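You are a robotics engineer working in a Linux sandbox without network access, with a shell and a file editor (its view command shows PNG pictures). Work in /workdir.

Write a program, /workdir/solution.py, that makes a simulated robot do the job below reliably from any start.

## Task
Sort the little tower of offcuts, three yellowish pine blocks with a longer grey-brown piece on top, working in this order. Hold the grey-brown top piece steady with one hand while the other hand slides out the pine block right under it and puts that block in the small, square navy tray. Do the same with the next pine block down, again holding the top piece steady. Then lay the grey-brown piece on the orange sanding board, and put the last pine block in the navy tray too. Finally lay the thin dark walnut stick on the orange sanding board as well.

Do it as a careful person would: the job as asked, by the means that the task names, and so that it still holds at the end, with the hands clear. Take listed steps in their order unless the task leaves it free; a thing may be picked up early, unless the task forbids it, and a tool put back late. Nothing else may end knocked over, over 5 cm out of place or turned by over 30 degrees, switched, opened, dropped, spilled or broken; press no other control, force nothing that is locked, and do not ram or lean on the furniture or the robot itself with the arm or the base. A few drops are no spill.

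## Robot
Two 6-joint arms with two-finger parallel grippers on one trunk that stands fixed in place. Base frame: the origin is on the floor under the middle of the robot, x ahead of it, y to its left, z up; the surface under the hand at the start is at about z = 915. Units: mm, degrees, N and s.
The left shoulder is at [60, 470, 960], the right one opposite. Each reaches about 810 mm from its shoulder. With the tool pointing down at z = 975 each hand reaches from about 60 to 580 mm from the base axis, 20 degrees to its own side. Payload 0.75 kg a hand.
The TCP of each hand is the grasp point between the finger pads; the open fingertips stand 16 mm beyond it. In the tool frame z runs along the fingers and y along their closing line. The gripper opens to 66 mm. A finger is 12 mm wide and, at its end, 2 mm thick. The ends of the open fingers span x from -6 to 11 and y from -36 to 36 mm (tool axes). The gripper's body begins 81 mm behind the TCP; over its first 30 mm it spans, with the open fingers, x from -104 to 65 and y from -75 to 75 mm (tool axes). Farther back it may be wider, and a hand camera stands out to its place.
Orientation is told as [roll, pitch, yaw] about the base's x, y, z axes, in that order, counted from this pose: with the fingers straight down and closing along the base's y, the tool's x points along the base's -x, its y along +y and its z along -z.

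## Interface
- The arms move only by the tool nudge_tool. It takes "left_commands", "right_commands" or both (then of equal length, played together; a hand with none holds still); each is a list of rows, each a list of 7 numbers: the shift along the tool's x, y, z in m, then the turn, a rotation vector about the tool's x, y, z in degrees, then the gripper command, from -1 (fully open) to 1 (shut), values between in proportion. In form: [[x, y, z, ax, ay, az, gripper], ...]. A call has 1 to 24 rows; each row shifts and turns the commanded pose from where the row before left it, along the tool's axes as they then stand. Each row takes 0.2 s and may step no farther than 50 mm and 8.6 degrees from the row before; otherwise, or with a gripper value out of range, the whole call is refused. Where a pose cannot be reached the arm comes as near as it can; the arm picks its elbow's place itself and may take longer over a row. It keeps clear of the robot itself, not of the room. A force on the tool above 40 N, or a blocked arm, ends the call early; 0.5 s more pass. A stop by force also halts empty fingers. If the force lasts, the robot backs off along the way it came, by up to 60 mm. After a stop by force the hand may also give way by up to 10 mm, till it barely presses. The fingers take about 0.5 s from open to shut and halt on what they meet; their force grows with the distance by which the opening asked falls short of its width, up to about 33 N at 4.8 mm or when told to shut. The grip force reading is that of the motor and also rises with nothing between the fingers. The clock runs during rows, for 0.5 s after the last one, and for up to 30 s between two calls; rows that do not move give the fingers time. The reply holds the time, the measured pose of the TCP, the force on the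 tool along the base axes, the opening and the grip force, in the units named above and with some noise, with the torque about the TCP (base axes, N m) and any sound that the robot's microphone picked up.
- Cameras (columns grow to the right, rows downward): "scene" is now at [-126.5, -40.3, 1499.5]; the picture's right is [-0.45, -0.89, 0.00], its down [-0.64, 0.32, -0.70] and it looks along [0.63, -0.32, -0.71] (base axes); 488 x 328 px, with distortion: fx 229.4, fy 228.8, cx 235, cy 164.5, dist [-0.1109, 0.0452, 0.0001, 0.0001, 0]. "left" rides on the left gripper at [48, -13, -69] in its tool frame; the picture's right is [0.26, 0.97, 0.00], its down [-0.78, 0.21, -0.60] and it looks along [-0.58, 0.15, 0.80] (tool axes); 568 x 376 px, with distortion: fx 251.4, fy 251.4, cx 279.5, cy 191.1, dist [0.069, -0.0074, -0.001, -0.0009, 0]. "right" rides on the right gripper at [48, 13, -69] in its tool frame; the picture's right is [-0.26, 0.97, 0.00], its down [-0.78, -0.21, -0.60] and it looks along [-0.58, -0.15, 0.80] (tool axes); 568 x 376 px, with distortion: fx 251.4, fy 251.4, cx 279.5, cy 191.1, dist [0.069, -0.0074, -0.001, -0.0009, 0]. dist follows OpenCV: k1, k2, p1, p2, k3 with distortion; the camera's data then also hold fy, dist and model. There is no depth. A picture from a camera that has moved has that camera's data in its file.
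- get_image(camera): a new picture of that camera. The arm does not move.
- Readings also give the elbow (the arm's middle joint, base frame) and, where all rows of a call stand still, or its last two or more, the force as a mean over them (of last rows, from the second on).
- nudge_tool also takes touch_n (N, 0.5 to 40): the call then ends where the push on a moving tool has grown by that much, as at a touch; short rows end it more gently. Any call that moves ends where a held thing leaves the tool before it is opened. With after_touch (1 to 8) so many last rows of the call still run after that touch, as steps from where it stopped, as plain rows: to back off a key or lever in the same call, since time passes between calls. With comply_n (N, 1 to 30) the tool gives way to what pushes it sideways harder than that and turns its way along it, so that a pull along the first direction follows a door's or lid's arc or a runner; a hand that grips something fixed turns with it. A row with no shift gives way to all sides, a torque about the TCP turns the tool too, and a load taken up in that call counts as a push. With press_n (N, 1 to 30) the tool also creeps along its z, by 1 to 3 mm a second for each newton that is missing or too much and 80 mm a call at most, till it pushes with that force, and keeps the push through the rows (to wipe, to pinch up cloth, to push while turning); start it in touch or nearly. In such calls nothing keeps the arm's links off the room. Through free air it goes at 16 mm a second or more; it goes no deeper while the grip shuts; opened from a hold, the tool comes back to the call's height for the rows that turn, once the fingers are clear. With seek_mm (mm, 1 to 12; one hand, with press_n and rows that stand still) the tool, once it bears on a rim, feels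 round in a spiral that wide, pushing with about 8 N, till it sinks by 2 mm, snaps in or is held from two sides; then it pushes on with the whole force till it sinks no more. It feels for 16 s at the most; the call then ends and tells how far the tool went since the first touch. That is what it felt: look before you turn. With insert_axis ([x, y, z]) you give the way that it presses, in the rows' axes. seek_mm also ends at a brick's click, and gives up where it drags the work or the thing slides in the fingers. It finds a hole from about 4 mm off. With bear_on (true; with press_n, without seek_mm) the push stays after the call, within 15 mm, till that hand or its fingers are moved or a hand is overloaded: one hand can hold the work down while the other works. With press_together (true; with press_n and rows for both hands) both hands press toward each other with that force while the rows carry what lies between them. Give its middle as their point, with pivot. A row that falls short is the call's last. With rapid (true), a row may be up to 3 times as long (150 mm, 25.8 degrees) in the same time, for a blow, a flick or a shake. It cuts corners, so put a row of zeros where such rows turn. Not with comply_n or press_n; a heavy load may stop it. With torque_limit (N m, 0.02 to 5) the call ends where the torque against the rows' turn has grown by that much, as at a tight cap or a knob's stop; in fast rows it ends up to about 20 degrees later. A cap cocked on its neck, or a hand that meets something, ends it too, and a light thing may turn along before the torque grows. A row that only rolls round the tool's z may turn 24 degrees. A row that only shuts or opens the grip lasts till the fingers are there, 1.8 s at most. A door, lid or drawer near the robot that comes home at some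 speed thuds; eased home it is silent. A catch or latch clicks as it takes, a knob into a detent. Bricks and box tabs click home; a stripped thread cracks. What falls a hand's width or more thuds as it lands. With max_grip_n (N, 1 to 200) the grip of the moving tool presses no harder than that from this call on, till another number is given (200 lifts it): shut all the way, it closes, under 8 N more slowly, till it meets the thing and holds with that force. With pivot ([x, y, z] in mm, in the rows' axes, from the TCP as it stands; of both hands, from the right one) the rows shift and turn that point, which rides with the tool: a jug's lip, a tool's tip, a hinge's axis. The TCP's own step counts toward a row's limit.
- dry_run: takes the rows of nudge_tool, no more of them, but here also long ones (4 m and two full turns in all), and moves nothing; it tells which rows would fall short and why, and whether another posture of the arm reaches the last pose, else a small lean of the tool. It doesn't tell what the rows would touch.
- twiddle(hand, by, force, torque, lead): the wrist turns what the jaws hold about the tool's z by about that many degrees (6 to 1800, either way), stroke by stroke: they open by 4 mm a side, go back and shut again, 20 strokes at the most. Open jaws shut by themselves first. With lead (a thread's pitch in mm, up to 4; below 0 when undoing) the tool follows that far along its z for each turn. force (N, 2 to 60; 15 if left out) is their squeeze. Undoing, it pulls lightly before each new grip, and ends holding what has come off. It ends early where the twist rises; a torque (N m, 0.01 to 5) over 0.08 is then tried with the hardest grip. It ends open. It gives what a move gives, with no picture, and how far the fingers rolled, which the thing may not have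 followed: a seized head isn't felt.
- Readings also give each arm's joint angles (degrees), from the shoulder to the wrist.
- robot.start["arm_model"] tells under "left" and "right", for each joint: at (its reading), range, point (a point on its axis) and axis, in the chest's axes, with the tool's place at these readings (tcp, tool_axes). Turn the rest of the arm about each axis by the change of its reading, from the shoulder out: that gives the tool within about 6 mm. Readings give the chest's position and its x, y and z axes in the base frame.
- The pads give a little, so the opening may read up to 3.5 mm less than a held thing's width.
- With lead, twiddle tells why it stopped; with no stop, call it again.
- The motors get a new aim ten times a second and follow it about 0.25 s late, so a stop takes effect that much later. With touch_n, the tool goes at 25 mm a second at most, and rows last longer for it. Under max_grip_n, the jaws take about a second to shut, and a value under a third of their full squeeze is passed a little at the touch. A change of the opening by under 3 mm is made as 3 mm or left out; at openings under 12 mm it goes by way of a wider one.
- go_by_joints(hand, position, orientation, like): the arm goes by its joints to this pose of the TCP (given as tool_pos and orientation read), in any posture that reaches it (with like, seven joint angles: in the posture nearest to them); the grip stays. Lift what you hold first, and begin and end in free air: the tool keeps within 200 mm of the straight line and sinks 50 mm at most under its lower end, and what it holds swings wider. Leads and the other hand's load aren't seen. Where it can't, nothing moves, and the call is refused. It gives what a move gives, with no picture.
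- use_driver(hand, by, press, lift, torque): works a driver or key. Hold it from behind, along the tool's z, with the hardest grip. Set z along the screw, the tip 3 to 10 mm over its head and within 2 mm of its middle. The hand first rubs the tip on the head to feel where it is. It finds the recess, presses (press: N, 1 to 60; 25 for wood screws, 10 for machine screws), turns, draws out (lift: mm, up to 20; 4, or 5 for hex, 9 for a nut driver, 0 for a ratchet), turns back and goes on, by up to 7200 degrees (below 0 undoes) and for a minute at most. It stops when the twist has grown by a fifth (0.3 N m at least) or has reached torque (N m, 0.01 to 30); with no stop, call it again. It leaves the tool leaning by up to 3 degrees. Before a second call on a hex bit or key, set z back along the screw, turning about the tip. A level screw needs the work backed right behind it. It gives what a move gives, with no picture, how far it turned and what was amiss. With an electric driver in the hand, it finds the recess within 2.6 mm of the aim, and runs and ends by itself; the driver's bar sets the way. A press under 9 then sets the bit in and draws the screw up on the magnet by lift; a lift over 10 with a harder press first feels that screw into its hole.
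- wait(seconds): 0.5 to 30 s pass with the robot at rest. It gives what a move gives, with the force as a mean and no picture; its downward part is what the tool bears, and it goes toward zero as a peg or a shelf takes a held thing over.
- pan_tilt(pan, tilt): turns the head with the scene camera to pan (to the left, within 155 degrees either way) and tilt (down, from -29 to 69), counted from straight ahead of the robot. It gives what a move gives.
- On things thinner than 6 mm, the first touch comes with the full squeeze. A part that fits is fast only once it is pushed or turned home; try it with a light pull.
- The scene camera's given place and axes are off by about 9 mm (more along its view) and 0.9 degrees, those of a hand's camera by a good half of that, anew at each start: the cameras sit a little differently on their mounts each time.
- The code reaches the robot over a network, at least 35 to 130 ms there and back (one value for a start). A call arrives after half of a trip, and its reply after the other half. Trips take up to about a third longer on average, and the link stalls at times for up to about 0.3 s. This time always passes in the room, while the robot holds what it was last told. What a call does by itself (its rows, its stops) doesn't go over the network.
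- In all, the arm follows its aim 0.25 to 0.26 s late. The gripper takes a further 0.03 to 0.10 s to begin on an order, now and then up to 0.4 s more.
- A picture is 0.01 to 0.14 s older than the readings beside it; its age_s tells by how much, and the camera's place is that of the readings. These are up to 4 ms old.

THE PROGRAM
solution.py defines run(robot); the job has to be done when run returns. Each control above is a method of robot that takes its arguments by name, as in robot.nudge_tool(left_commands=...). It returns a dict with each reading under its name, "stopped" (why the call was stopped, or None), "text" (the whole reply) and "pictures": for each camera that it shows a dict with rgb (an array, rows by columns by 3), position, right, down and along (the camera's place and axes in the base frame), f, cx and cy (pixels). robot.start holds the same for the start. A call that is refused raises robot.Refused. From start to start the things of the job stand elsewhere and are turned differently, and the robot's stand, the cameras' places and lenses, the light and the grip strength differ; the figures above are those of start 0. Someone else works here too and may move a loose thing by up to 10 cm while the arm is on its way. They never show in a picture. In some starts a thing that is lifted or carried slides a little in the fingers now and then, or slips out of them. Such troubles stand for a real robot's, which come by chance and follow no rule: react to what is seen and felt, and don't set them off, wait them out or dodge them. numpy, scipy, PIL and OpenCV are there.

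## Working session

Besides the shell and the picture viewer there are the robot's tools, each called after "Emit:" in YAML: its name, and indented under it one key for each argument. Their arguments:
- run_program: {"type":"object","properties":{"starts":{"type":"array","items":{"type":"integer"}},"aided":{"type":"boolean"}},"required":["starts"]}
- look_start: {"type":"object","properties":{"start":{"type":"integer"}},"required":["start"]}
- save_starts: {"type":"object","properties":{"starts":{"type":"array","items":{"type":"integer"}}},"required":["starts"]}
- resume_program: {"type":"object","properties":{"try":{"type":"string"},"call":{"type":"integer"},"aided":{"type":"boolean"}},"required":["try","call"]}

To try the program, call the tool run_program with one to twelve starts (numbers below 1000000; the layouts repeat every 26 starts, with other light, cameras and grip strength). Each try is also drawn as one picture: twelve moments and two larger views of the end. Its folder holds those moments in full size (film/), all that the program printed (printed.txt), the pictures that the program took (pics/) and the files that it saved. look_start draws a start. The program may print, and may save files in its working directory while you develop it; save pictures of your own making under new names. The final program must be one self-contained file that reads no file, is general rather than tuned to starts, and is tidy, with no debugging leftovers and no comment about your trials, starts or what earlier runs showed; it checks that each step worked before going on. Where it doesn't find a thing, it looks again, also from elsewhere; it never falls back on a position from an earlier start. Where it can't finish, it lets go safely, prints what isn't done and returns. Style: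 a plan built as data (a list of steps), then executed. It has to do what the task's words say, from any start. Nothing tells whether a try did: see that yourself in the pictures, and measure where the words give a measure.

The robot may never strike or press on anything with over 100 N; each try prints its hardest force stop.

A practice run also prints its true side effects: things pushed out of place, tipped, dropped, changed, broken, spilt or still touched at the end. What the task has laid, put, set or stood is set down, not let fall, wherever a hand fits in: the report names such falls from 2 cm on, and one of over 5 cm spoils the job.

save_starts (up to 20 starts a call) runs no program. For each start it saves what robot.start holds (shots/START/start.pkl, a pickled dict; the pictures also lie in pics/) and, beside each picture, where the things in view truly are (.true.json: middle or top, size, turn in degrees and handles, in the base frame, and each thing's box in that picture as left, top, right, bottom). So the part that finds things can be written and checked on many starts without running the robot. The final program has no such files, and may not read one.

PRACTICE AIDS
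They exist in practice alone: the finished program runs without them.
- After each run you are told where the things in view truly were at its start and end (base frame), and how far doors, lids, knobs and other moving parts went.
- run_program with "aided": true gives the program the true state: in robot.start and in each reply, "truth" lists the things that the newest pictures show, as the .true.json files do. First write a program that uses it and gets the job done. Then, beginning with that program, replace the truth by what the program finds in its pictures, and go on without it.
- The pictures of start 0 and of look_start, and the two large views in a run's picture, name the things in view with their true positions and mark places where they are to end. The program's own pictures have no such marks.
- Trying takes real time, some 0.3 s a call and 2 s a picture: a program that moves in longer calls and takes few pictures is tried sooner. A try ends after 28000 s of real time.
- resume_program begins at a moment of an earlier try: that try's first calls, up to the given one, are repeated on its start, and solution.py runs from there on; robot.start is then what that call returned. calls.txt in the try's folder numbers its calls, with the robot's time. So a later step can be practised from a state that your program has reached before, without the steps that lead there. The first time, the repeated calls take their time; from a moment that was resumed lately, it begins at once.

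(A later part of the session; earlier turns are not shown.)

Emit:
run_program:
  starts: [2603,2631,2609,2615,2622,2623,2650,2651,2600,2604,2606,2617]
  aided: false

```text
start 2603: the program ran to its end; ended at 594 s after 316 calls; force stops 0; side effects: none; picture: runs/027_start2603/film.png
truly, at the start (base frame, mm): grey offcut middle [420.0, 0.0, 966.0], turned -90.0 degrees; pine offcut middle [420.0, 0.0, 951.0], turned -90.0 degrees; pine offcut middle [420.0, 0.0, 934.0], turned -90.0 degrees; orange sanding board middle [651.0, -159.0, 924.0], turned 38.0 degrees; pine offcut middle [420.0, 0.0, 921.0], turned -90.0 degrees; short walnut trim middle [459.0, -321.0, 920.0], turned -44.0 degrees; drill chuck middle [472.0, 592.0, 1100.0], turned to 0.0 degrees (shut 0.0, open 360.0); router switch middle [347.0, 732.0, 1023.0], slid to 0.0 (shut 0.0, open 12.0); trim router middle [400.0, 726.0, 1071.0], turned -78.0 degrees; thin side template middle [460.0, 342.0, 919.0], turned -94.0 degrees; cordless drill middle [551.0, 634.0, 1048.0], turned 28.0 degrees; pack two release button middle [513.0, 614.0, 948.0], slid to -0.0 (shut 0.0, open 4.0); battery pack middle [400.0, 726.0, 940.0], turned -78.0 degrees; battery pack middle [560.0, 639.0, 940.0], turned 28.0 degrees; brad nailer middle [709.0, 539.0, 1072.0], turned 115.0 degrees; nailer trigger middle [710.0, 538.0, 1081.0], slid to -0.0 (shut 0.0, open 7.0)
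truly, at the end (base frame, mm): grey offcut middle [651.0, -160.0, 939.0], turned 177.0 degrees; pine offcut middle [674.0, 84.0, 928.0], turned -26.0 degrees; pine offcut middle [673.0, 84.0, 944.0], turned -32.0 degrees; orange sanding board middle [651.0, -159.0, 924.0], turned 38.0 degrees; pine offcut middle [667.0, 85.0, 958.0], turned -26.0 degrees; short walnut trim middle [681.0, -211.0, 938.0], turned 12.0 degrees; thin side template middle [460.0, 342.0, 919.0], turned -94.0 degrees; pack two release button middle [513.0, 614.0, 948.0], slid to -0.0 (shut 0.0, open 4.0); cordless drill middle [551.0, 634.0, 1048.0], turned 28.0 degrees
truly, parts that move: drill chuck turns from 0 (shut) to 360 (open) degrees: 0 at the start, 0 to 0 on the way, 0 at the end; router switch slides from 0 (shut) to 12 (open) mm: 0 at the start, 0 to 0 on the way, 0 at the end; pack two release button slides from 0 (shut) to 4 (open) mm: -0 at the start, -0 to -0 on the way, -0 at the end; nailer trigger slides from 0 (shut) to 7 (open) mm: -0 at the start, -0 to -0 on the way, -0 at the end; nailer safety nose slides from 0 (shut) to 6 (open) mm: -0 at the start, -0 to -0 on the way, -0 at the end; pack three release button slides from 0 (shut) to 4 (open) mm: -0 at the start, -0 to -0 on the way, -0 at the end; drill trigger slides from 0 (shut) to 8 (open) mm: -0 at the start, -0 to -0 on the way, -0 at the end
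The job is done.

start 2631: the program ran to its end; ended at 566 s after 300 calls; force stops 0; side effects: none; picture: runs/027_start2631/film.png
truly, at the start (base frame, mm): grey offcut middle [420.0, 0.0, 966.0], turned -90.0 degrees; pine offcut middle [420.0, 0.0, 951.0], turned -90.0 degrees; pine offcut middle [420.0, 0.0, 934.0], turned -90.0 degrees; orange sanding board middle [582.0, -161.0, 924.0], turned 15.0 degrees; pine offcut middle [420.0, 0.0, 921.0], turned -90.0 degrees; short walnut trim middle [425.0, -346.0, 920.0], turned 166.0 degrees; drill chuck middle [472.0, 592.0, 1100.0], turned to 0.0 degrees (shut 0.0, open 360.0); router switch middle [347.0, 732.0, 1023.0], slid to 0.0 (shut 0.0, open 12.0); trim router middle [400.0, 726.0, 1071.0], turned -78.0 degrees; thin side template middle [460.0, 342.0, 919.0], turned -94.0 degrees; cordless drill middle [551.0, 634.0, 1048.0], turned 28.0 degrees; pack two release button middle [513.0, 614.0, 948.0], slid to -0.0 (shut 0.0, open 4.0); battery pack middle [400.0, 726.0, 940.0], turned -78.0 degrees; battery pack middle [560.0, 639.0, 940.0], turned 28.0 degrees; brad nailer middle [709.0, 539.0, 1072.0], turned 115.0 degrees; nailer trigger middle [710.0, 538.0, 1081.0], slid to -0.0 (shut 0.0, open 7.0)
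truly, at the end (base frame, mm): grey offcut middle [572.0, -158.0, 939.0], turned -105.0 degrees; pine offcut middle [654.0, 72.0, 944.0], turned -46.0 degrees; orange sanding board middle [582.0, -161.0, 924.0], turned 15.0 degrees; pine offcut middle [655.0, 71.0, 958.0], turned -39.0 degrees; short walnut trim middle [620.0, -185.0, 938.0], turned -105.0 degrees; thin side template middle [460.0, 342.0, 919.0], turned -94.0 degrees; drill trigger middle [533.0, 624.0, 1055.0], slid to -0.0 (shut 0.0, open 8.0); pack two release button middle [513.0, 614.0, 948.0], slid to -0.0 (shut 0.0, open 4.0); cordless drill middle [551.0, 634.0, 1048.0], turned 28.0 degrees
truly, parts that move: drill chuck turns from 0 (shut) to 360 (open) degrees: 0 at the start, 0 to 0 on the way, 0 at the end; router switch slides from 0 (shut) to 12 (open) mm: 0 at the start, 0 to 0 on the way, 0 at the end; pack two release button slides from 0 (shut) to 4 (open) mm: -0 at the start, -0 to -0 on the way, -0 at the end; nailer trigger slides from 0 (shut) to 7 (open) mm: -0 at the start, -0 to -0 on the way, -0 at the end; drill trigger slides from 0 (shut) to 8 (open) mm: -0 at the start, -0 to -0 on the way, -0 at the end; nailer safety nose slides from 0 (shut) to 6 (open) mm: -0 at the start, -0 to -0 on the way, -0 at the end; pack three release button slides from 0 (shut) to 4 (open) mm: -0 at the start, -0 to -0 on the way, -0 at the end
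The job is done.

start 2609: the program ran to its end; ended at 617 s after 362 calls; force stops 0; side effects: none; picture: runs/027_start2609/film.png
truly, at the start (base frame, mm): grey offcut middle [370.0, -50.0, 966.0], turned -90.0 degrees; pine offcut middle [370.0, -50.0, 951.0], turned -90.0 degrees; small navy tray top [549.0, -43.0, 918.0], turned 175.0 degrees; pine offcut middle [370.0, -50.0, 934.0], turned -90.0 degrees; orange sanding board middle [603.0, -256.0, 924.0], turned 146.0 degrees; pine offcut middle [370.0, -50.0, 921.0], turned -90.0 degrees; short walnut trim middle [392.0, -277.0, 920.0], turned -103.0 degrees; drill chuck middle [422.0, 542.0, 1100.0], turned to 0.0 degrees (shut 0.0, open 360.0); drill trigger middle [483.0, 574.0, 1055.0], slid to -0.0 (shut 0.0, open 8.0); trim router middle [350.0, 676.0, 1071.0], turned -78.0 degrees; router switch middle [297.0, 682.0, 1023.0], slid to 0.0 (shut 0.0, open 12.0); cordless drill middle [501.0, 584.0, 1048.0], turned 28.0 degrees; pack two release button middle [463.0, 564.0, 948.0], slid to -0.0 (shut 0.0, open 4.0); battery pack middle [350.0, 676.0, 940.0], turned -78.0 degrees; thin side template middle [410.0, 292.0, 919.0], turned -94.0 degrees; battery pack middle [510.0, 589.0, 940.0], turned 28.0 degrees
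truly, at the end (base frame, mm): grey offcut middle [588.0, -229.0, 939.0], turned -128.0 degrees; pine offcut middle [551.0, -50.0, 928.0], turned -49.0 degrees; small navy tray top [550.0, -44.0, 918.0], turned 175.0 degrees; pine offcut middle [552.0, -51.0, 944.0], turned -41.0 degrees; orange sanding board middle [603.0, -256.0, 924.0], turned 146.0 degrees; pine offcut middle [551.0, -51.0, 958.0], turned -47.0 degrees; short walnut trim middle [616.0, -299.0, 938.0], turned -144.0 degrees; drill chuck middle [422.0, 542.0, 1100.0], turned to 0.0 degrees (shut 0.0, open 360.0); thin side template middle [410.0, 292.0, 919.0], turned -94.0 degrees; cordless drill middle [501.0, 584.0, 1048.0], turned 28.0 degrees; pack two release button middle [463.0, 564.0, 948.0], slid to -0.0 (shut 0.0, open 4.0); battery pack middle [350.0, 676.0, 940.0], turned -78.0 degrees; battery pack middle [510.0, 589.0, 940.0], turned 28.0 degrees; brad nailer middle [659.0, 489.0, 1072.0], turned 115.0 degrees; nailer trigger middle [660.0, 488.0, 1081.0], slid to -0.0 (shut 0.0, open 7.0)
truly, parts that move: drill chuck turns from 0 (shut) to 360 (open) degrees: 0 at the start, 0 to 0 on the way, 0 at the end; drill trigger slides from 0 (shut) to 8 (open) mm: -0 at the start, -0 to -0 on the way, -0 at the end; router switch slides from 0 (shut) to 12 (open) mm: 0 at the start, 0 to 0 on the way, 0 at the end; pack two release button slides from 0 (shut) to 4 (open) mm: -0 at the start, -0 to -0 on the way, -0 at the end; nailer safety nose slides from 0 (shut) to 6 (open) mm: -0 at the start, -0 to -0 on the way, -0 at the end; nailer trigger slides from 0 (shut) to 7 (open) mm: -0 at the start, -0 to -0 on the way, -0 at the end; pack three release button slides from 0 (shut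) to 4 (open) mm: -0 at the start, -0 to -0 on the way, -0 at the end
The job is done.

start 2615: the program ran to its end; ended at 508 s after 293 calls; force stops 0; side effects: none; picture: runs/027_start2615/film.png
truly, at the start (base frame, mm): grey offcut middle [370.0, -50.0, 966.0], turned -90.0 degrees; pine offcut middle [370.0, -50.0, 951.0], turned -90.0 degrees; pine offcut middle [370.0, -50.0, 934.0], turned -90.0 degrees; orange sanding board middle [553.0, -282.0, 924.0], turned 39.0 degrees; pine offcut middle [370.0, -50.0, 921.0], turned -90.0 degrees; short walnut trim middle [385.0, -341.0, 920.0], turned 106.0 degrees; drill chuck middle [422.0, 542.0, 1100.0], turned to 0.0 degrees (shut 0.0, open 360.0); trim router middle [350.0, 676.0, 1071.0], turned -78.0 degrees; router switch middle [297.0, 682.0, 1023.0], slid to 0.0 (shut 0.0, open 12.0); cordless drill middle [501.0, 584.0, 1048.0], turned 28.0 degrees; pack two release button middle [463.0, 564.0, 948.0], slid to -0.0 (shut 0.0, open 4.0); battery pack middle [350.0, 676.0, 940.0], turned -78.0 degrees; thin side template middle [410.0, 292.0, 919.0], turned -94.0 degrees; battery pack middle [510.0, 589.0, 940.0], turned 28.0 degrees; brad nailer middle [659.0, 490.0, 1072.0], turned 115.0 degrees; nailer trigger middle [660.0, 488.0, 1081.0], slid to -0.0 (shut 0.0, open 7.0)
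truly, at the end (base frame, mm): grey offcut middle [571.0, -259.0, 939.0], turned 141.0 degrees; pine offcut middle [541.0, 27.0, 928.0], turned -49.0 degrees; pine offcut middle [540.0, 27.0, 944.0], turned -31.0 degrees; orange sanding board middle [553.0, -282.0, 924.0], turned 39.0 degrees; pine offcut middle [539.0, 27.0, 958.0], turned -43.0 degrees; short walnut trim middle [527.0, -312.0, 938.0], turned 140.0 degrees; drill chuck middle [422.0, 542.0, 1100.0], turned to 0.0 degrees (shut 0.0, open 360.0); trim router middle [350.0, 676.0, 1071.0], turned -78.0 degrees; thin side template middle [410.0, 292.0, 919.0], turned -94.0 degrees; cordless drill middle [501.0, 584.0, 1048.0], turned 28.0 degrees; pack two release button middle [463.0, 564.0, 948.0], slid to -0.0 (shut 0.0, open 4.0); battery pack middle [350.0, 676.0, 940.0], turned -78.0 degrees; battery pack middle [510.0, 589.0, 940.0], turned 28.0 degrees; brad nailer middle [659.0, 490.0, 1072.0], turned 115.0 degrees
truly, parts that move: drill chuck turns from 0 (shut) to 360 (open) degrees: 0 at the start, 0 to 0 on the way, 0 at the end; router switch slides from 0 (shut) to 12 (open) mm: 0 at the start, 0 to 0 on the way, 0 at the end; pack two release button slides from 0 (shut) to 4 (open) mm: -0 at the start, -0 to -0 on the way, -0 at the end; nailer trigger slides from 0 (shut) to 7 (open) mm: -0 at the start, -0 to -0 on the way, -0 at the end; pack three release button slides from 0 (shut) to 4 (open) mm: -0 at the start, -0 to -0 on the way, -0 at the end; drill trigger slides from 0 (shut) to 8 (open) mm: -0 at the start, -0 to -0 on the way, -0 at the end
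The job is done.

start 2622: the program ran to its end; ended at 531 s after 326 calls; force stops 3, the hardest at 40 N; side effects: none; picture: runs/027_start2622/film.png
truly, at the start (base frame, mm): grey offcut middle [420.0, 0.0, 966.0], turned -90.0 degrees; pine offcut middle [420.0, 0.0, 951.0], turned -90.0 degrees; small navy tray top [525.0, 83.0, 918.0], turned -82.0 degrees; pine offcut middle [420.0, 0.0, 934.0], turned -90.0 degrees; orange sanding board middle [608.0, -211.0, 924.0], turned 87.0 degrees; pine offcut middle [420.0, 0.0, 921.0], turned -90.0 degrees; short walnut trim middle [369.0, -151.0, 920.0], turned 153.0 degrees; small navy tray middle [525.0, 83.0, 942.0], turned -82.0 degrees; thin side template middle [460.0, 342.0, 919.0], turned -94.0 degrees
truly, at the end (base frame, mm): grey offcut middle [604.0, -183.0, 939.0], turned -170.0 degrees; pine offcut middle [557.0, 83.0, 928.0], turned -79.0 degrees; pine offcut middle [558.0, 81.0, 944.0], turned -24.0 degrees; orange sanding board middle [608.0, -211.0, 924.0], turned 87.0 degrees; pine offcut middle [558.0, 81.0, 958.0], turned -38.0 degrees; short walnut trim middle [616.0, -251.0, 938.0], turned -170.0 degrees; thin side template middle [460.0, 342.0, 919.0], turned -94.0 degrees; trim router middle [400.0, 726.0, 1071.0], turned -78.0 degrees; pack two release button middle [513.0, 614.0, 948.0], slid to -0.0 (shut 0.0, open 4.0); cordless drill middle [551.0, 634.0, 1048.0], turned 28.0 degrees; battery pack middle [400.0, 726.0, 940.0], turned -78.0 degrees
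truly, parts that move: drill chuck turns from 0 (shut) to 360 (open) degrees: 0 at the start, 0 to 0 on the way, 0 at the end; router bit turns from 0 (shut) to 360 (open) degrees: 0 at the start, 0 to 0 on the way, 0 at the end; pack two release button slides from 0 (shut) to 4 (open) mm: -0 at the start, -0 to -0 on the way, -0 at the end; drill trigger slides from 0 (shut) to 8 (open) mm: -0 at the start, -0 to -0 on the way, -0 at the end; nailer trigger slides from 0 (shut) to 7 (open) mm: -0 at the start, -0 to -0 on the way, -0 at the end
The job is done.

start 2623: the program ran to its end; ended at 555 s after 311 calls; force stops 0; side effects: none; picture: runs/027_start2623/film.png
truly, at the start (base frame, mm): grey offcut middle [370.0, -50.0, 966.0], turned -90.0 degrees; pine offcut middle [370.0, -50.0, 951.0], turned -90.0 degrees; pine offcut middle [370.0, -50.0, 934.0], turned -90.0 degrees; orange sanding board middle [629.0, -188.0, 924.0], turned -106.0 degrees; pine offcut middle [370.0, -50.0, 921.0], turned -90.0 degrees; short walnut trim middle [299.0, -194.0, 920.0], turned 144.0 degrees; drill chuck middle [422.0, 542.0, 1100.0], turned to 0.0 degrees (shut 0.0, open 360.0); drill trigger middle [483.0, 574.0, 1055.0], slid to -0.0 (shut 0.0, open 8.0); trim router middle [350.0, 676.0, 1071.0], turned -78.0 degrees; router switch middle [297.0, 682.0, 1023.0], slid to 0.0 (shut 0.0, open 12.0); cordless drill middle [501.0, 584.0, 1048.0], turned 28.0 degrees; pack two release button middle [463.0, 564.0, 948.0], slid to -0.0 (shut 0.0, open 4.0); battery pack middle [350.0, 676.0, 940.0], turned -78.0 degrees; thin side template middle [410.0, 292.0, 919.0], turned -94.0 degrees; battery pack middle [510.0, 589.0, 940.0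], turned 28.0 degrees; brad nailer middle [659.0, 489.0, 1072.0], turned 115.0 degrees
truly, at the end (base frame, mm): grey offcut middle [631.0, -158.0, 939.0], turned 176.0 degrees; small navy tray top [599.0, 23.0, 918.0], turned 175.0 degrees; pine offcut middle [596.0, 16.0, 944.0], turned -34.0 degrees; orange sanding board middle [629.0, -188.0, 924.0], turned -106.0 degrees; pine offcut middle [595.0, 17.0, 958.0], turned -40.0 degrees; short walnut trim middle [636.0, -216.0, 938.0], turned -169.0 degrees; drill chuck middle [422.0, 542.0, 1100.0], turned to 0.0 degrees (shut 0.0, open 360.0); trim router middle [350.0, 676.0, 1071.0], turned -78.0 degrees; thin side template middle [410.0, 292.0, 919.0], turned -94.0 degrees; cordless drill middle [501.0, 584.0, 1048.0], turned 28.0 degrees; pack two release button middle [463.0, 564.0, 948.0], slid to -0.0 (shut 0.0, open 4.0); battery pack middle [350.0, 676.0, 940.0], turned -78.0 degrees; battery pack middle [510.0, 589.0, 940.0], turned 28.0 degrees; brad nailer middle [659.0, 489.0, 1072.0], turned 115.0 degrees
truly, parts that move: drill chuck turns from 0 (shut) to 360 (open) degrees: 0 at the start, 0 to 0 on the way, 0 at the end; drill trigger slides from 0 (shut) to 8 (open) mm: -0 at the start, -0 to -0 on the way, -0 at the end; router switch slides from 0 (shut) to 12 (open) mm: 0 at the start, 0 to 0 on the way, 0 at the end; pack two release button slides from 0 (shut) to 4 (open) mm: -0 at the start, -0 to -0 on the way, -0 at the end; pack three release button slides from 0 (shut) to 4 (open) mm: -0 at the start, -0 to -0 on the way, -0 at the end
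The job is done.

start 2650: the program ran to its end; ended at 541 s after 302 calls; force stops 0; side effects: none; picture: runs/027_start2650/film.png
truly, at the start (base frame, mm): grey offcut middle [370.0, -50.0, 966.0], turned -90.0 degrees; pine offcut middle [370.0, -50.0, 951.0], turned -90.0 degrees; small navy tray top [595.0, 31.0, 918.0], turned -164.0 degrees; pine offcut middle [370.0, -50.0, 934.0], turned -90.0 degrees; orange sanding board middle [580.0, -217.0, 924.0], turned 66.0 degrees; pine offcut middle [370.0, -50.0, 921.0], turned -90.0 degrees; short walnut trim middle [361.0, -243.0, 920.0], turned -55.0 degrees; drill chuck middle [422.0, 542.0, 1100.0], turned to 0.0 degrees (shut 0.0, open 360.0); trim router middle [350.0, 676.0, 1071.0], turned -78.0 degrees; router switch middle [297.0, 682.0, 1023.0], slid to 0.0 (shut 0.0, open 12.0); cordless drill middle [501.0, 584.0, 1048.0], turned 28.0 degrees; pack two release button middle [463.0, 564.0, 948.0], slid to -0.0 (shut 0.0, open 4.0); battery pack middle [350.0, 676.0, 940.0], turned -78.0 degrees; thin side template middle [410.0, 292.0, 919.0], turned -94.0 degrees; battery pack middle [510.0, 589.0, 940.0], turned 28.0 degrees; brad nailer middle [659.0, 490.0, 1072.0], turned 115.0 degrees
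truly, at the end (base frame, mm): grey offcut middle [590.0, -189.0, 939.0], turned 161.0 degrees; pine offcut middle [593.0, 29.0, 928.0], turned -46.0 degrees; small navy tray top [596.0, 30.0, 918.0], turned -164.0 degrees; pine offcut middle [594.0, 30.0, 944.0], turned -51.0 degrees; orange sanding board middle [580.0, -217.0, 924.0], turned 65.0 degrees; pine offcut middle [594.0, 29.0, 958.0], turned -45.0 degrees; short walnut trim middle [564.0, -255.0, 938.0], turned -19.0 degrees; drill chuck middle [422.0, 542.0, 1100.0], turned to 0.0 degrees (shut 0.0, open 360.0); thin side template middle [410.0, 292.0, 919.0], turned -94.0 degrees; trim router middle [350.0, 676.0, 1071.0], turned -78.0 degrees; cordless drill middle [501.0, 584.0, 1048.0], turned 28.0 degrees; pack two release button middle [463.0, 564.0, 948.0], slid to -0.0 (shut 0.0, open 4.0); battery pack middle [350.0, 676.0, 940.0], turned -78.0 degrees; battery pack middle [510.0, 589.0, 940.0], turned 28.0 degrees
truly, parts that move: drill chuck turns from 0 (shut) to 360 (open) degrees: 0 at the start, 0 to 0 on the way, 0 at the end; router switch slides from 0 (shut) to 12 (open) mm: 0 at the start, 0 to 0 on the way, 0 at the end; pack two release button slides from 0 (shut) to 4 (open) mm: -0 at the start, -0 to -0 on the way, -0 at the end; pack three release button slides from 0 (shut) to 4 (open) mm: -0 at the start, -0 to -0 on the way, -0 at the end; drill trigger slides from 0 (shut) to 8 (open) mm: -0 at the start, -0 to -0 on the way, -0 at the end
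The job is done.

start 2651: the program ran to its end; ended at 537 s after 304 calls; force stops 0; side effects: none; picture: runs/027_start2651/film.png
truly, at the start (base frame, mm): grey offcut middle [370.0, 0.0, 966.0], turned -90.0 degrees; pine offcut middle [370.0, 0.0, 951.0], turned -90.0 degrees; pine offcut middle [370.0, 0.0, 934.0], turned -90.0 degrees; orange sanding board middle [578.0, -229.0, 924.0], turned -140.0 degrees; pine offcut middle [370.0, 0.0, 921.0], turned -90.0 degrees; short walnut trim middle [321.0, -240.0, 920.0], turned 165.0 degrees; drill chuck middle [422.0, 592.0, 1100.0], turned to 0.0 degrees (shut 0.0, open 360.0); cordless drill middle [501.0, 634.0, 1048.0], turned 28.0 degrees; trim router middle [350.0, 726.0, 1071.0], turned -78.0 degrees; router switch middle [297.0, 732.0, 1023.0], slid to 0.0 (shut 0.0, open 12.0); thin side template middle [410.0, 342.0, 919.0], turned -94.0 degrees; pack two release button middle [463.0, 614.0, 948.0], slid to -0.0 (shut 0.0, open 4.0); battery pack middle [350.0, 726.0, 940.0], turned -78.0 degrees; battery pack middle [510.0, 639.0, 940.0], turned 28.0 degrees; brad nailer middle [659.0, 539.0, 1072.0], turned 115.0 degrees; nailer trigger middle [660.0, 538.0, 1081.0], slid to -0.0 (shut 0.0, open 7.0)
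truly, at the end (base frame, mm): grey offcut middle [587.0, -217.0, 939.0], turned 160.0 degrees; pine offcut middle [620.0, 13.0, 928.0], turned -39.0 degrees; pine offcut middle [619.0, 14.0, 944.0], turned -40.0 degrees; orange sanding board middle [578.0, -229.0, 924.0], turned -140.0 degrees; pine offcut middle [613.0, 19.0, 958.0], turned -39.0 degrees; short walnut trim middle [576.0, -272.0, 938.0], turned 160.0 degrees; thin side template middle [410.0, 342.0, 919.0], turned -94.0 degrees; trim router middle [350.0, 726.0, 1071.0], turned -78.0 degrees; cordless drill middle [501.0, 634.0, 1048.0], turned 28.0 degrees; pack two release button middle [463.0, 614.0, 948.0], slid to -0.0 (shut 0.0, open 4.0); battery pack middle [350.0, 726.0, 940.0], turned -78.0 degrees; battery pack middle [510.0, 639.0, 940.0], turned 28.0 degrees
truly, parts that move: drill chuck turns from 0 (shut) to 360 (open) degrees: 0 at the start, 0 to 0 on the way, 0 at the end; router switch slides from 0 (shut) to 12 (open) mm: 0 at the start, 0 to 0 on the way, 0 at the end; pack two release button slides from 0 (shut) to 4 (open) mm: -0 at the start, -0 to -0 on the way, -0 at the end; nailer trigger slides from 0 (shut) to 7 (open) mm: -0 at the start, -0 to -0 on the way, -0 at the end; drill trigger slides from 0 (shut) to 8 (open) mm: -0 at the start, -0 to -0 on the way, -0 at the end; pack three release button slides from 0 (shut) to 4 (open) mm: -0 at the start, -0 to -0 on the way, -0 at the end
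The job is done.

start 2600: the program ran to its end; ended at 464 s after 288 calls; force stops 0; side effects: none; picture: runs/027_start2600/film.png
truly, at the start (base frame, mm): grey offcut middle [370.0, -50.0, 966.0], turned -90.0 degrees; pine offcut middle [370.0, -50.0, 951.0], turned -90.0 degrees; small navy tray top [545.0, 24.0, 918.0], turned 101.0 degrees; pine offcut middle [370.0, -50.0, 934.0], turned -90.0 degrees; orange sanding board middle [550.0, -256.0, 924.0], turned -119.0 degrees; pine offcut middle [370.0, -50.0, 921.0], turned -90.0 degrees; short walnut trim middle [282.0, -185.0, 920.0], turned 79.0 degrees; drill chuck middle [422.0, 542.0, 1100.0], turned to 0.0 degrees (shut 0.0, open 360.0); router bit middle [349.0, 682.0, 1152.0], turned to 0.0 degrees (shut 0.0, open 360.0); trim router middle [350.0, 676.0, 1071.0], turned -78.0 degrees; router switch middle [297.0, 682.0, 1023.0], slid to 0.0 (shut 0.0, open 12.0); cordless drill middle [501.0, 584.0, 1048.0], turned 28.0 degrees; pack two release button middle [463.0, 564.0, 948.0], slid to -0.0 (shut 0.0, open 4.0); battery pack middle [350.0, 676.0, 940.0], turned -78.0 degrees; thin side template middle [410.0, 292.0, 919.0], turned -94.0 degrees; battery pack middle [510.0, 589.0, 940.0], turned 28.0 degrees
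truly, at the end (base frame, mm): grey offcut middle [560.0, -229.0, 939.0], turned 159.0 degrees; pine offcut middle [548.0, 23.0, 928.0], turned -78.0 degrees; small navy tray top [545.0, 24.0, 918.0], turned 101.0 degrees; pine offcut middle [552.0, 25.0, 944.0], turned -42.0 degrees; orange sanding board middle [550.0, -256.0, 924.0], turned -119.0 degrees; pine offcut middle [551.0, 27.0, 958.0], turned -54.0 degrees; short walnut trim middle [536.0, -293.0, 938.0], turned -21.0 degrees; drill chuck middle [422.0, 542.0, 1100.0], turned to 0.0 degrees (shut 0.0, open 360.0); thin side template middle [410.0, 292.0, 919.0], turned -94.0 degrees; trim router middle [350.0, 676.0, 1071.0], turned -78.0 degrees; cordless drill middle [501.0, 584.0, 1048.0], turned 28.0 degrees; pack two release button middle [463.0, 564.0, 948.0], slid to -0.0 (shut 0.0, open 4.0); battery pack middle [350.0, 676.0, 940.0], turned -78.0 degrees; battery pack middle [510.0, 589.0, 940.0], turned 28.0 degrees; brad nailer middle [659.0, 489.0, 1072.0], turned 115.0 degrees
truly, parts that move: drill chuck turns from 0 (shut) to 360 (open) degrees: 0 at the start, 0 to 0 on the way, 0 at the end; router bit turns from 0 (shut) to 360 (open) degrees: 0 at the start, 0 to 0 on the way, 0 at the end; router switch slides from 0 (shut) to 12 (open) mm: 0 at the start, 0 to 0 on the way, 0 at the end; pack two release button slides from 0 (shut) to 4 (open) mm: -0 at the start, -0 to -0 on the way, -0 at the end; drill trigger slides from 0 (shut) to 8 (open) mm: -0 at the start, -0 to -0 on the way, -0 at the end
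The job is done.

start 2604: the program ran to its end; ended at 502 s after 307 calls; force stops 0; side effects: none; picture: runs/027_start2604/film.png
truly, at the start (base frame, mm): grey offcut middle [370.0, -50.0, 966.0], turned -90.0 degrees; pine offcut middle [370.0, -50.0, 951.0], turned -90.0 degrees; small navy tray top [494.0, 33.0, 918.0], turned 89.0 degrees; pine offcut middle [370.0, -50.0, 934.0], turned -90.0 degrees; orange sanding board middle [538.0, -190.0, 924.0], turned -27.0 degrees; pine offcut middle [370.0, -50.0, 921.0], turned -90.0 degrees; short walnut trim middle [338.0, -289.0, 920.0], turned -140.0 degrees; drill chuck middle [422.0, 542.0, 1100.0], turned to 0.0 degrees (shut 0.0, open 360.0); trim router middle [350.0, 676.0, 1071.0], turned -78.0 degrees; router switch middle [297.0, 682.0, 1023.0], slid to 0.0 (shut 0.0, open 12.0); cordless drill middle [501.0, 584.0, 1048.0], turned 28.0 degrees; pack two release button middle [463.0, 564.0, 948.0], slid to -0.0 (shut 0.0, open 4.0); battery pack middle [350.0, 676.0, 940.0], turned -78.0 degrees; thin side template middle [410.0, 292.0, 919.0], turned -94.0 degrees; battery pack middle [510.0, 589.0, 940.0], turned 28.0 degrees; brad nailer middle [659.0, 489.0, 1072.0], turned 115.0 degrees
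truly, at the end (base frame, mm): grey offcut middle [513.0, -176.0, 939.0], turned -120.0 degrees; pine offcut middle [522.0, 29.0, 928.0], turned -57.0 degrees; small navy tray top [515.0, 32.0, 918.0], turned 90.0 degrees; pine offcut middle [522.0, 29.0, 944.0], turned -50.0 degrees; orange sanding board middle [538.0, -190.0, 924.0], turned -27.0 degrees; pine offcut middle [521.0, 30.0, 958.0], turned -44.0 degrees; short walnut trim middle [576.0, -211.0, 938.0], turned -120.0 degrees; drill chuck middle [422.0, 542.0, 1100.0], turned to 0.0 degrees (shut 0.0, open 360.0); thin side template middle [410.0, 292.0, 919.0], turned -94.0 degrees; trim router middle [350.0, 676.0, 1071.0], turned -78.0 degrees; cordless drill middle [501.0, 584.0, 1048.0], turned 28.0 degrees; pack two release button middle [463.0, 564.0, 948.0], slid to -0.0 (shut 0.0, open 4.0); battery pack middle [350.0, 676.0, 940.0], turned -78.0 degrees; battery pack middle [510.0, 589.0, 940.0], turned 28.0 degrees; brad nailer middle [659.0, 489.0, 1072.0], turned 115.0 degrees
truly, parts that move: drill chuck turns from 0 (shut) to 360 (open) degrees: 0 at the start, 0 to 0 on the way, 0 at the end; router switch slides from 0 (shut) to 12 (open) mm: 0 at the start, 0 to 0 on the way, 0 at the end; pack two release button slides from 0 (shut) to 4 (open) mm: -0 at the start, -0 to -0 on the way, -0 at the end; nailer safety nose slides from 0 (shut) to 6 (open) mm: -0 at the start, -0 to -0 on the way, -0 at the end; pack three release button slides from 0 (shut) to 4 (open) mm: -0 at the start, -0 to -0 on the way, -0 at the end; drill trigger slides from 0 (shut) to 8 (open) mm: -0 at the start, -0 to -0 on the way, -0 at the end; nailer trigger slides from 0 (shut) to 7 (open) mm: -0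 at the start, -0 to -0 on the way, -0 at the end
The job is done.

start 2606: the program ran to its end; ended at 534 s after 334 calls; force stops 0; side effects: none; picture: runs/027_start2606/film.png
truly, at the start (base frame, mm): grey offcut middle [370.0, -50.0, 966.0], turned -90.0 degrees; pine offcut middle [370.0, -50.0, 951.0], turned -90.0 degrees; small navy tray top [469.0, 32.0, 918.0], turned -180.0 degrees; pine offcut middle [370.0, -50.0, 934.0], turned -90.0 degrees; orange sanding board middle [517.0, -211.0, 924.0], turned 163.0 degrees; pine offcut middle [370.0, -50.0, 921.0], turned -90.0 degrees; short walnut trim middle [348.0, -318.0, 920.0], turned 104.0 degrees; drill chuck middle [422.0, 542.0, 1100.0], turned to 0.0 degrees (shut 0.0, open 360.0); trim router middle [350.0, 676.0, 1071.0], turned -78.0 degrees; router switch middle [297.0, 682.0, 1023.0], slid to 0.0 (shut 0.0, open 12.0); cordless drill middle [501.0, 584.0, 1048.0], turned 28.0 degrees; pack two release button middle [463.0, 564.0, 948.0], slid to -0.0 (shut 0.0, open 4.0); battery pack middle [350.0, 676.0, 940.0], turned -78.0 degrees; thin side template middle [410.0, 292.0, 919.0], turned -94.0 degrees; battery pack middle [510.0, 589.0, 940.0], turned 28.0 degrees; brad nailer middle [659.0, 489.0, 1072.0], turned 115.0 degrees
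truly, at the end (base frame, mm): grey offcut middle [493.0, -196.0, 939.0], turned -121.0 degrees; pine offcut middle [499.0, 25.0, 928.0], turned 3.0 degrees; small navy tray top [497.0, 27.0, 918.0], turned -177.0 degrees; pine offcut middle [498.0, 26.0, 944.0], turned -44.0 degrees; orange sanding board middle [517.0, -211.0, 924.0], turned 163.0 degrees; pine offcut middle [497.0, 25.0, 958.0], turned -45.0 degrees; short walnut trim middle [554.0, -233.0, 938.0], turned -121.0 degrees; thin side template middle [410.0, 292.0, 919.0], turned -94.0 degrees; cordless drill middle [501.0, 584.0, 1048.0], turned 28.0 degrees; pack two release button middle [463.0, 564.0, 948.0], slid to -0.0 (shut 0.0, open 4.0); battery pack middle [350.0, 676.0, 940.0], turned -78.0 degrees; battery pack middle [510.0, 589.0, 940.0], turned 28.0 degrees; brad nailer middle [659.0, 489.0, 1072.0], turned 115.0 degrees; nailer trigger middle [660.0, 488.0, 1081.0], slid to -0.0 (shut 0.0, open 7.0)
truly, parts that move: drill chuck turns from 0 (shut) to 360 (open) degrees: 0 at the start, 0 to 0 on the way, 0 at the end; router switch slides from 0 (shut) to 12 (open) mm: 0 at the start, 0 to 0 on the way, 0 at the end; pack two release button slides from 0 (shut) to 4 (open) mm: -0 at the start, -0 to -0 on the way, -0 at the end; nailer safety nose slides from 0 (shut) to 6 (open) mm: -0 at the start, -0 to -0 on the way, -0 at the end; pack three release button slides from 0 (shut) to 4 (open) mm: -0 at the start, -0 to -0 on the way, -0 at the end; nailer trigger slides from 0 (shut) to 7 (open) mm: -0 at the start, -0 to -0 on the way, -0 at the end; drill trigger slides from 0 (shut) to 8 (open) mm: -0 at the start, -0 to -0 on the way, -0 at the end
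The job is done.

start 2617: the program ran to its end; ended at 493 s after 308 calls; force stops 0; side effects: none; picture: runs/027_start2617/film.png
truly, at the start (base frame, mm): grey offcut middle [420.0, 100.0, 966.0], turned -90.0 degrees; pine offcut middle [420.0, 100.0, 951.0], turned -90.0 degrees; pine offcut middle [420.0, 100.0, 934.0], turned -90.0 degrees; orange sanding board middle [655.0, -100.0, 924.0], turned 74.0 degrees; pine offcut middle [420.0, 100.0, 921.0], turned -90.0 degrees; short walnut trim middle [426.0, -15.0, 920.0], turned 20.0 degrees; thin side template middle [460.0, 442.0, 919.0], turned -94.0 degrees; small navy tray middle [599.0, 170.0, 942.0], turned 90.0 degrees
truly, at the end (base frame, mm): grey offcut middle [653.0, -99.0, 939.0], turned -150.0 degrees; pine offcut middle [601.0, 169.0, 928.0], turned -48.0 degrees; pine offcut middle [601.0, 168.0, 944.0], turned -30.0 degrees; orange sanding board middle [655.0, -100.0, 924.0], turned 74.0 degrees; pine offcut middle [600.0, 165.0, 958.0], turned -30.0 degrees; short walnut trim middle [687.0, -137.0, 938.0], turned 16.0 degrees; thin side template middle [460.0, 442.0, 919.0], turned -94.0 degrees
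truly, parts that move: nailer safety nose slides from 0 (shut) to 6 (open) mm: -0 at the start, -0 to -0 on the way, -0 at the end; pack three release button slides from 0 (shut) to 4 (open) mm: -0 at the start, -0 to -0 on the way, -0 at the end; drill chuck turns from 0 (shut) to 360 (open) degrees: 0 at the start, 0 to 0 on the way, 0 at the end; nailer trigger slides from 0 (shut) to 7 (open) mm: -0 at the start, -0 to -0 on the way, -0 at the end
The job is done.
```

```bash
cd /workdir; md5sum solution.py; ls runs/027_start2622; for d in runs/027_*; do echo "$d: $(cat $d/printed.txt | tr '\n' ' ')"; done; grep -n -i -E "stop|limit" runs/027_start2622/calls.txt | cut -c1-260; ls runs/027_start2631/pics | tail -30 | tr '\n' ' '; python - <<'E'
import glob,cv2,numpy as np,os
rows=[]
for s in ('2631','2623','2622'):
    fs=sorted(glob.glob(f'/workdir/runs/027_start{s}/pics/*left*.png')+glob.glob(f'/workdir/runs/027_start{s}/pics/*left*.jpg'))
    print(s,len(fs),[os.path.basename(f) for f in fs[-3:]])
    if fs: rows.append(cv2.imread(fs[-1]))
if rows: cv2.imwrite('/workdir/v/last_left.png',np.hstack(rows))
E
```

```text
8d74a35ff4a32392664fdb365d8151ae  solution.py
calls.txt
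film
film.png
pics
printed.txt
solution.py
runs/027_start2600: The job is done. 
runs/027_start2603: The job is done. 
runs/027_start2604: The job is done. 
runs/027_start2606: The job is done. 
runs/027_start2609: The job is done. 
runs/027_start2615: The job is done. 
runs/027_start2617: The job is done. 
runs/027_start2622: The job is done. 
runs/027_start2623: The job is done. 
runs/027_start2631: The job is done. 
runs/027_start2650: The job is done. 
runs/027_start2651: The job is done. 
242_right.json 242_right.png 255_right.json 255_right.png 262_left.json 262_left.png 267_left.json 267_left.png 270_left.json 270_left.png 277_left.json 277_left.png 281_left.json 281_left.png 292_left.json 292_left.png 301_right.json 301_right.png 305_right.json 305_right.png 308_right.json 308_right.png 312_right.json 312_right.png 320_right.json 320_right.png 323_right.json 323_right.png 335_right.json 335_right.png 2631 38 ['277_left.png', '281_left.png', '292_left.png']
2623 39 ['294_left.png', '297_left.png', '310_left.png']
2622 43 ['312_left.png', '316_left.png', '328_left.png']
```

View /workdir/runs/027_start2622/film.png

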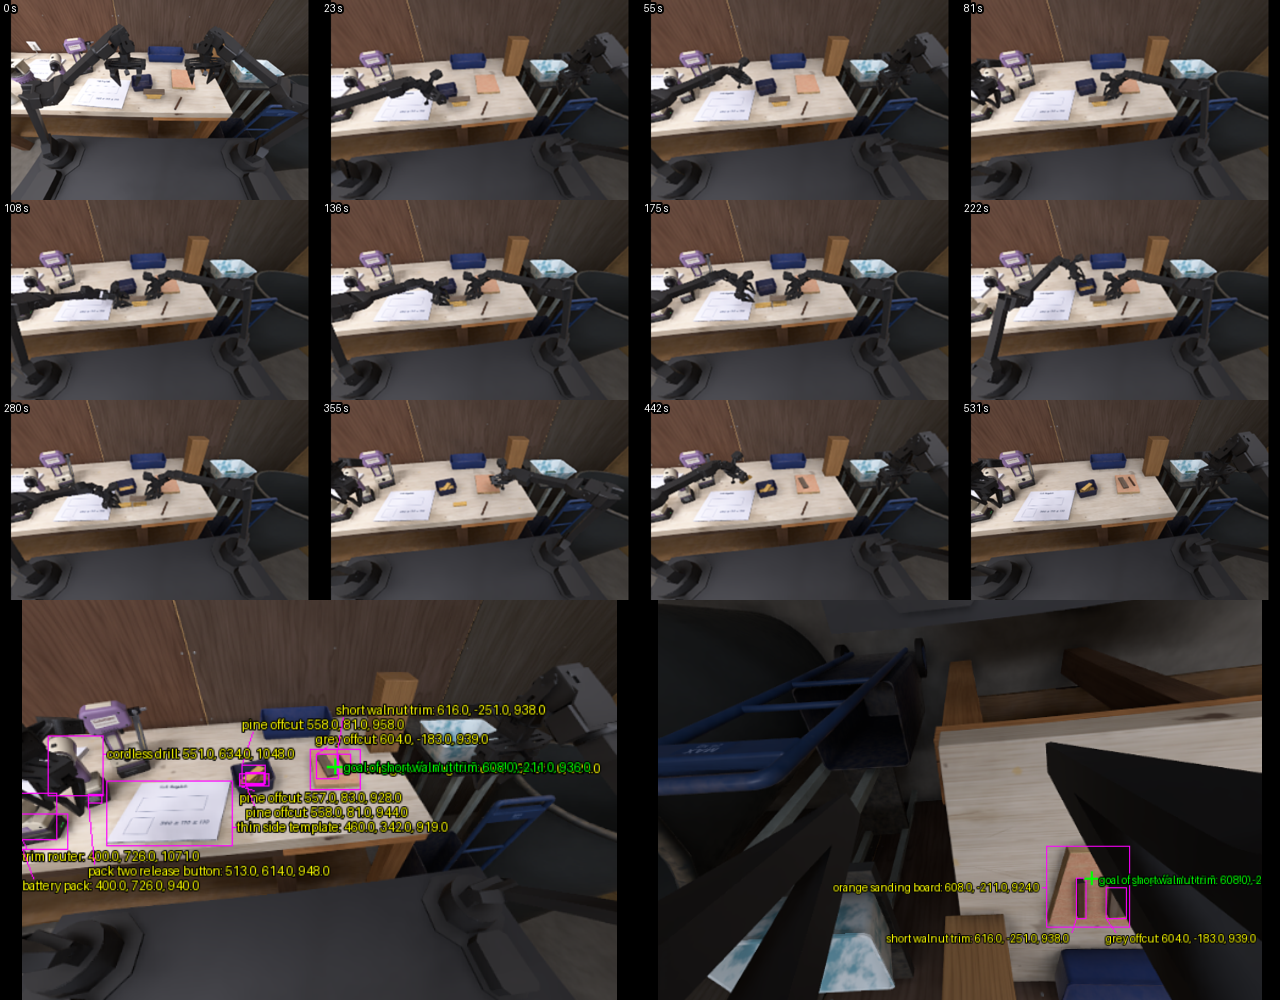

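View /workdir/v/last_left.png

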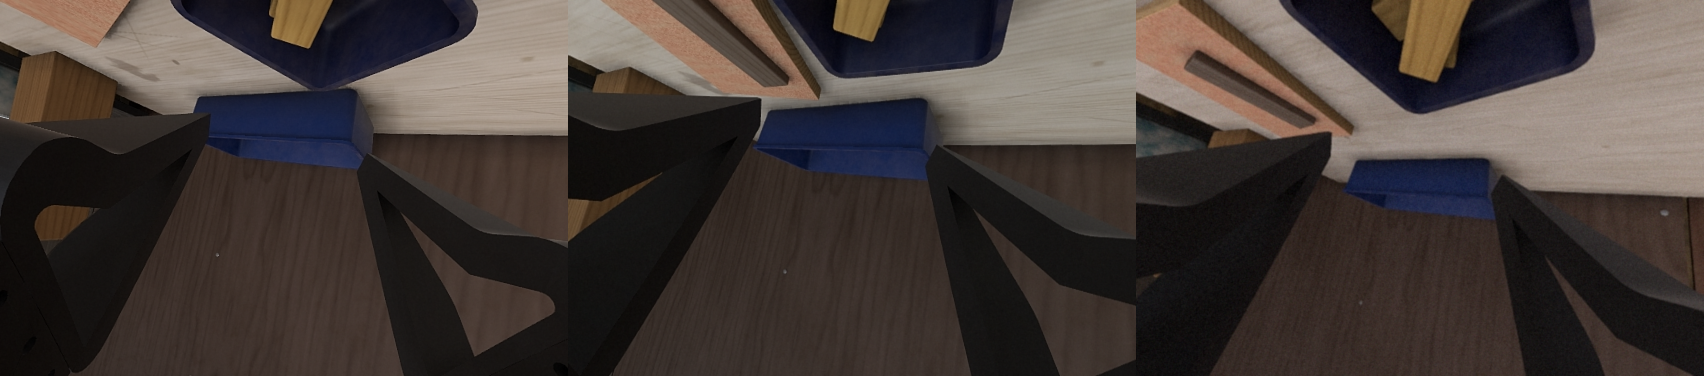

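```bash
cd /workdir; head -3 runs/027_start2622/calls.txt | cut -c1-200; grep -n go_by runs/027_start2622/calls.txt | cut -c1-220
```

```text
1 0.1 s get_image
2 1.0 s go_by_joints
3 4.8 s nudge_tool
2:2 1.0 s go_by_joints
6:6 6.7 s go_by_joints
129:129 215.5 s go_by_joints
131:131 217.7 s go_by_joints
134:134 221.1 s go_by_joints
```

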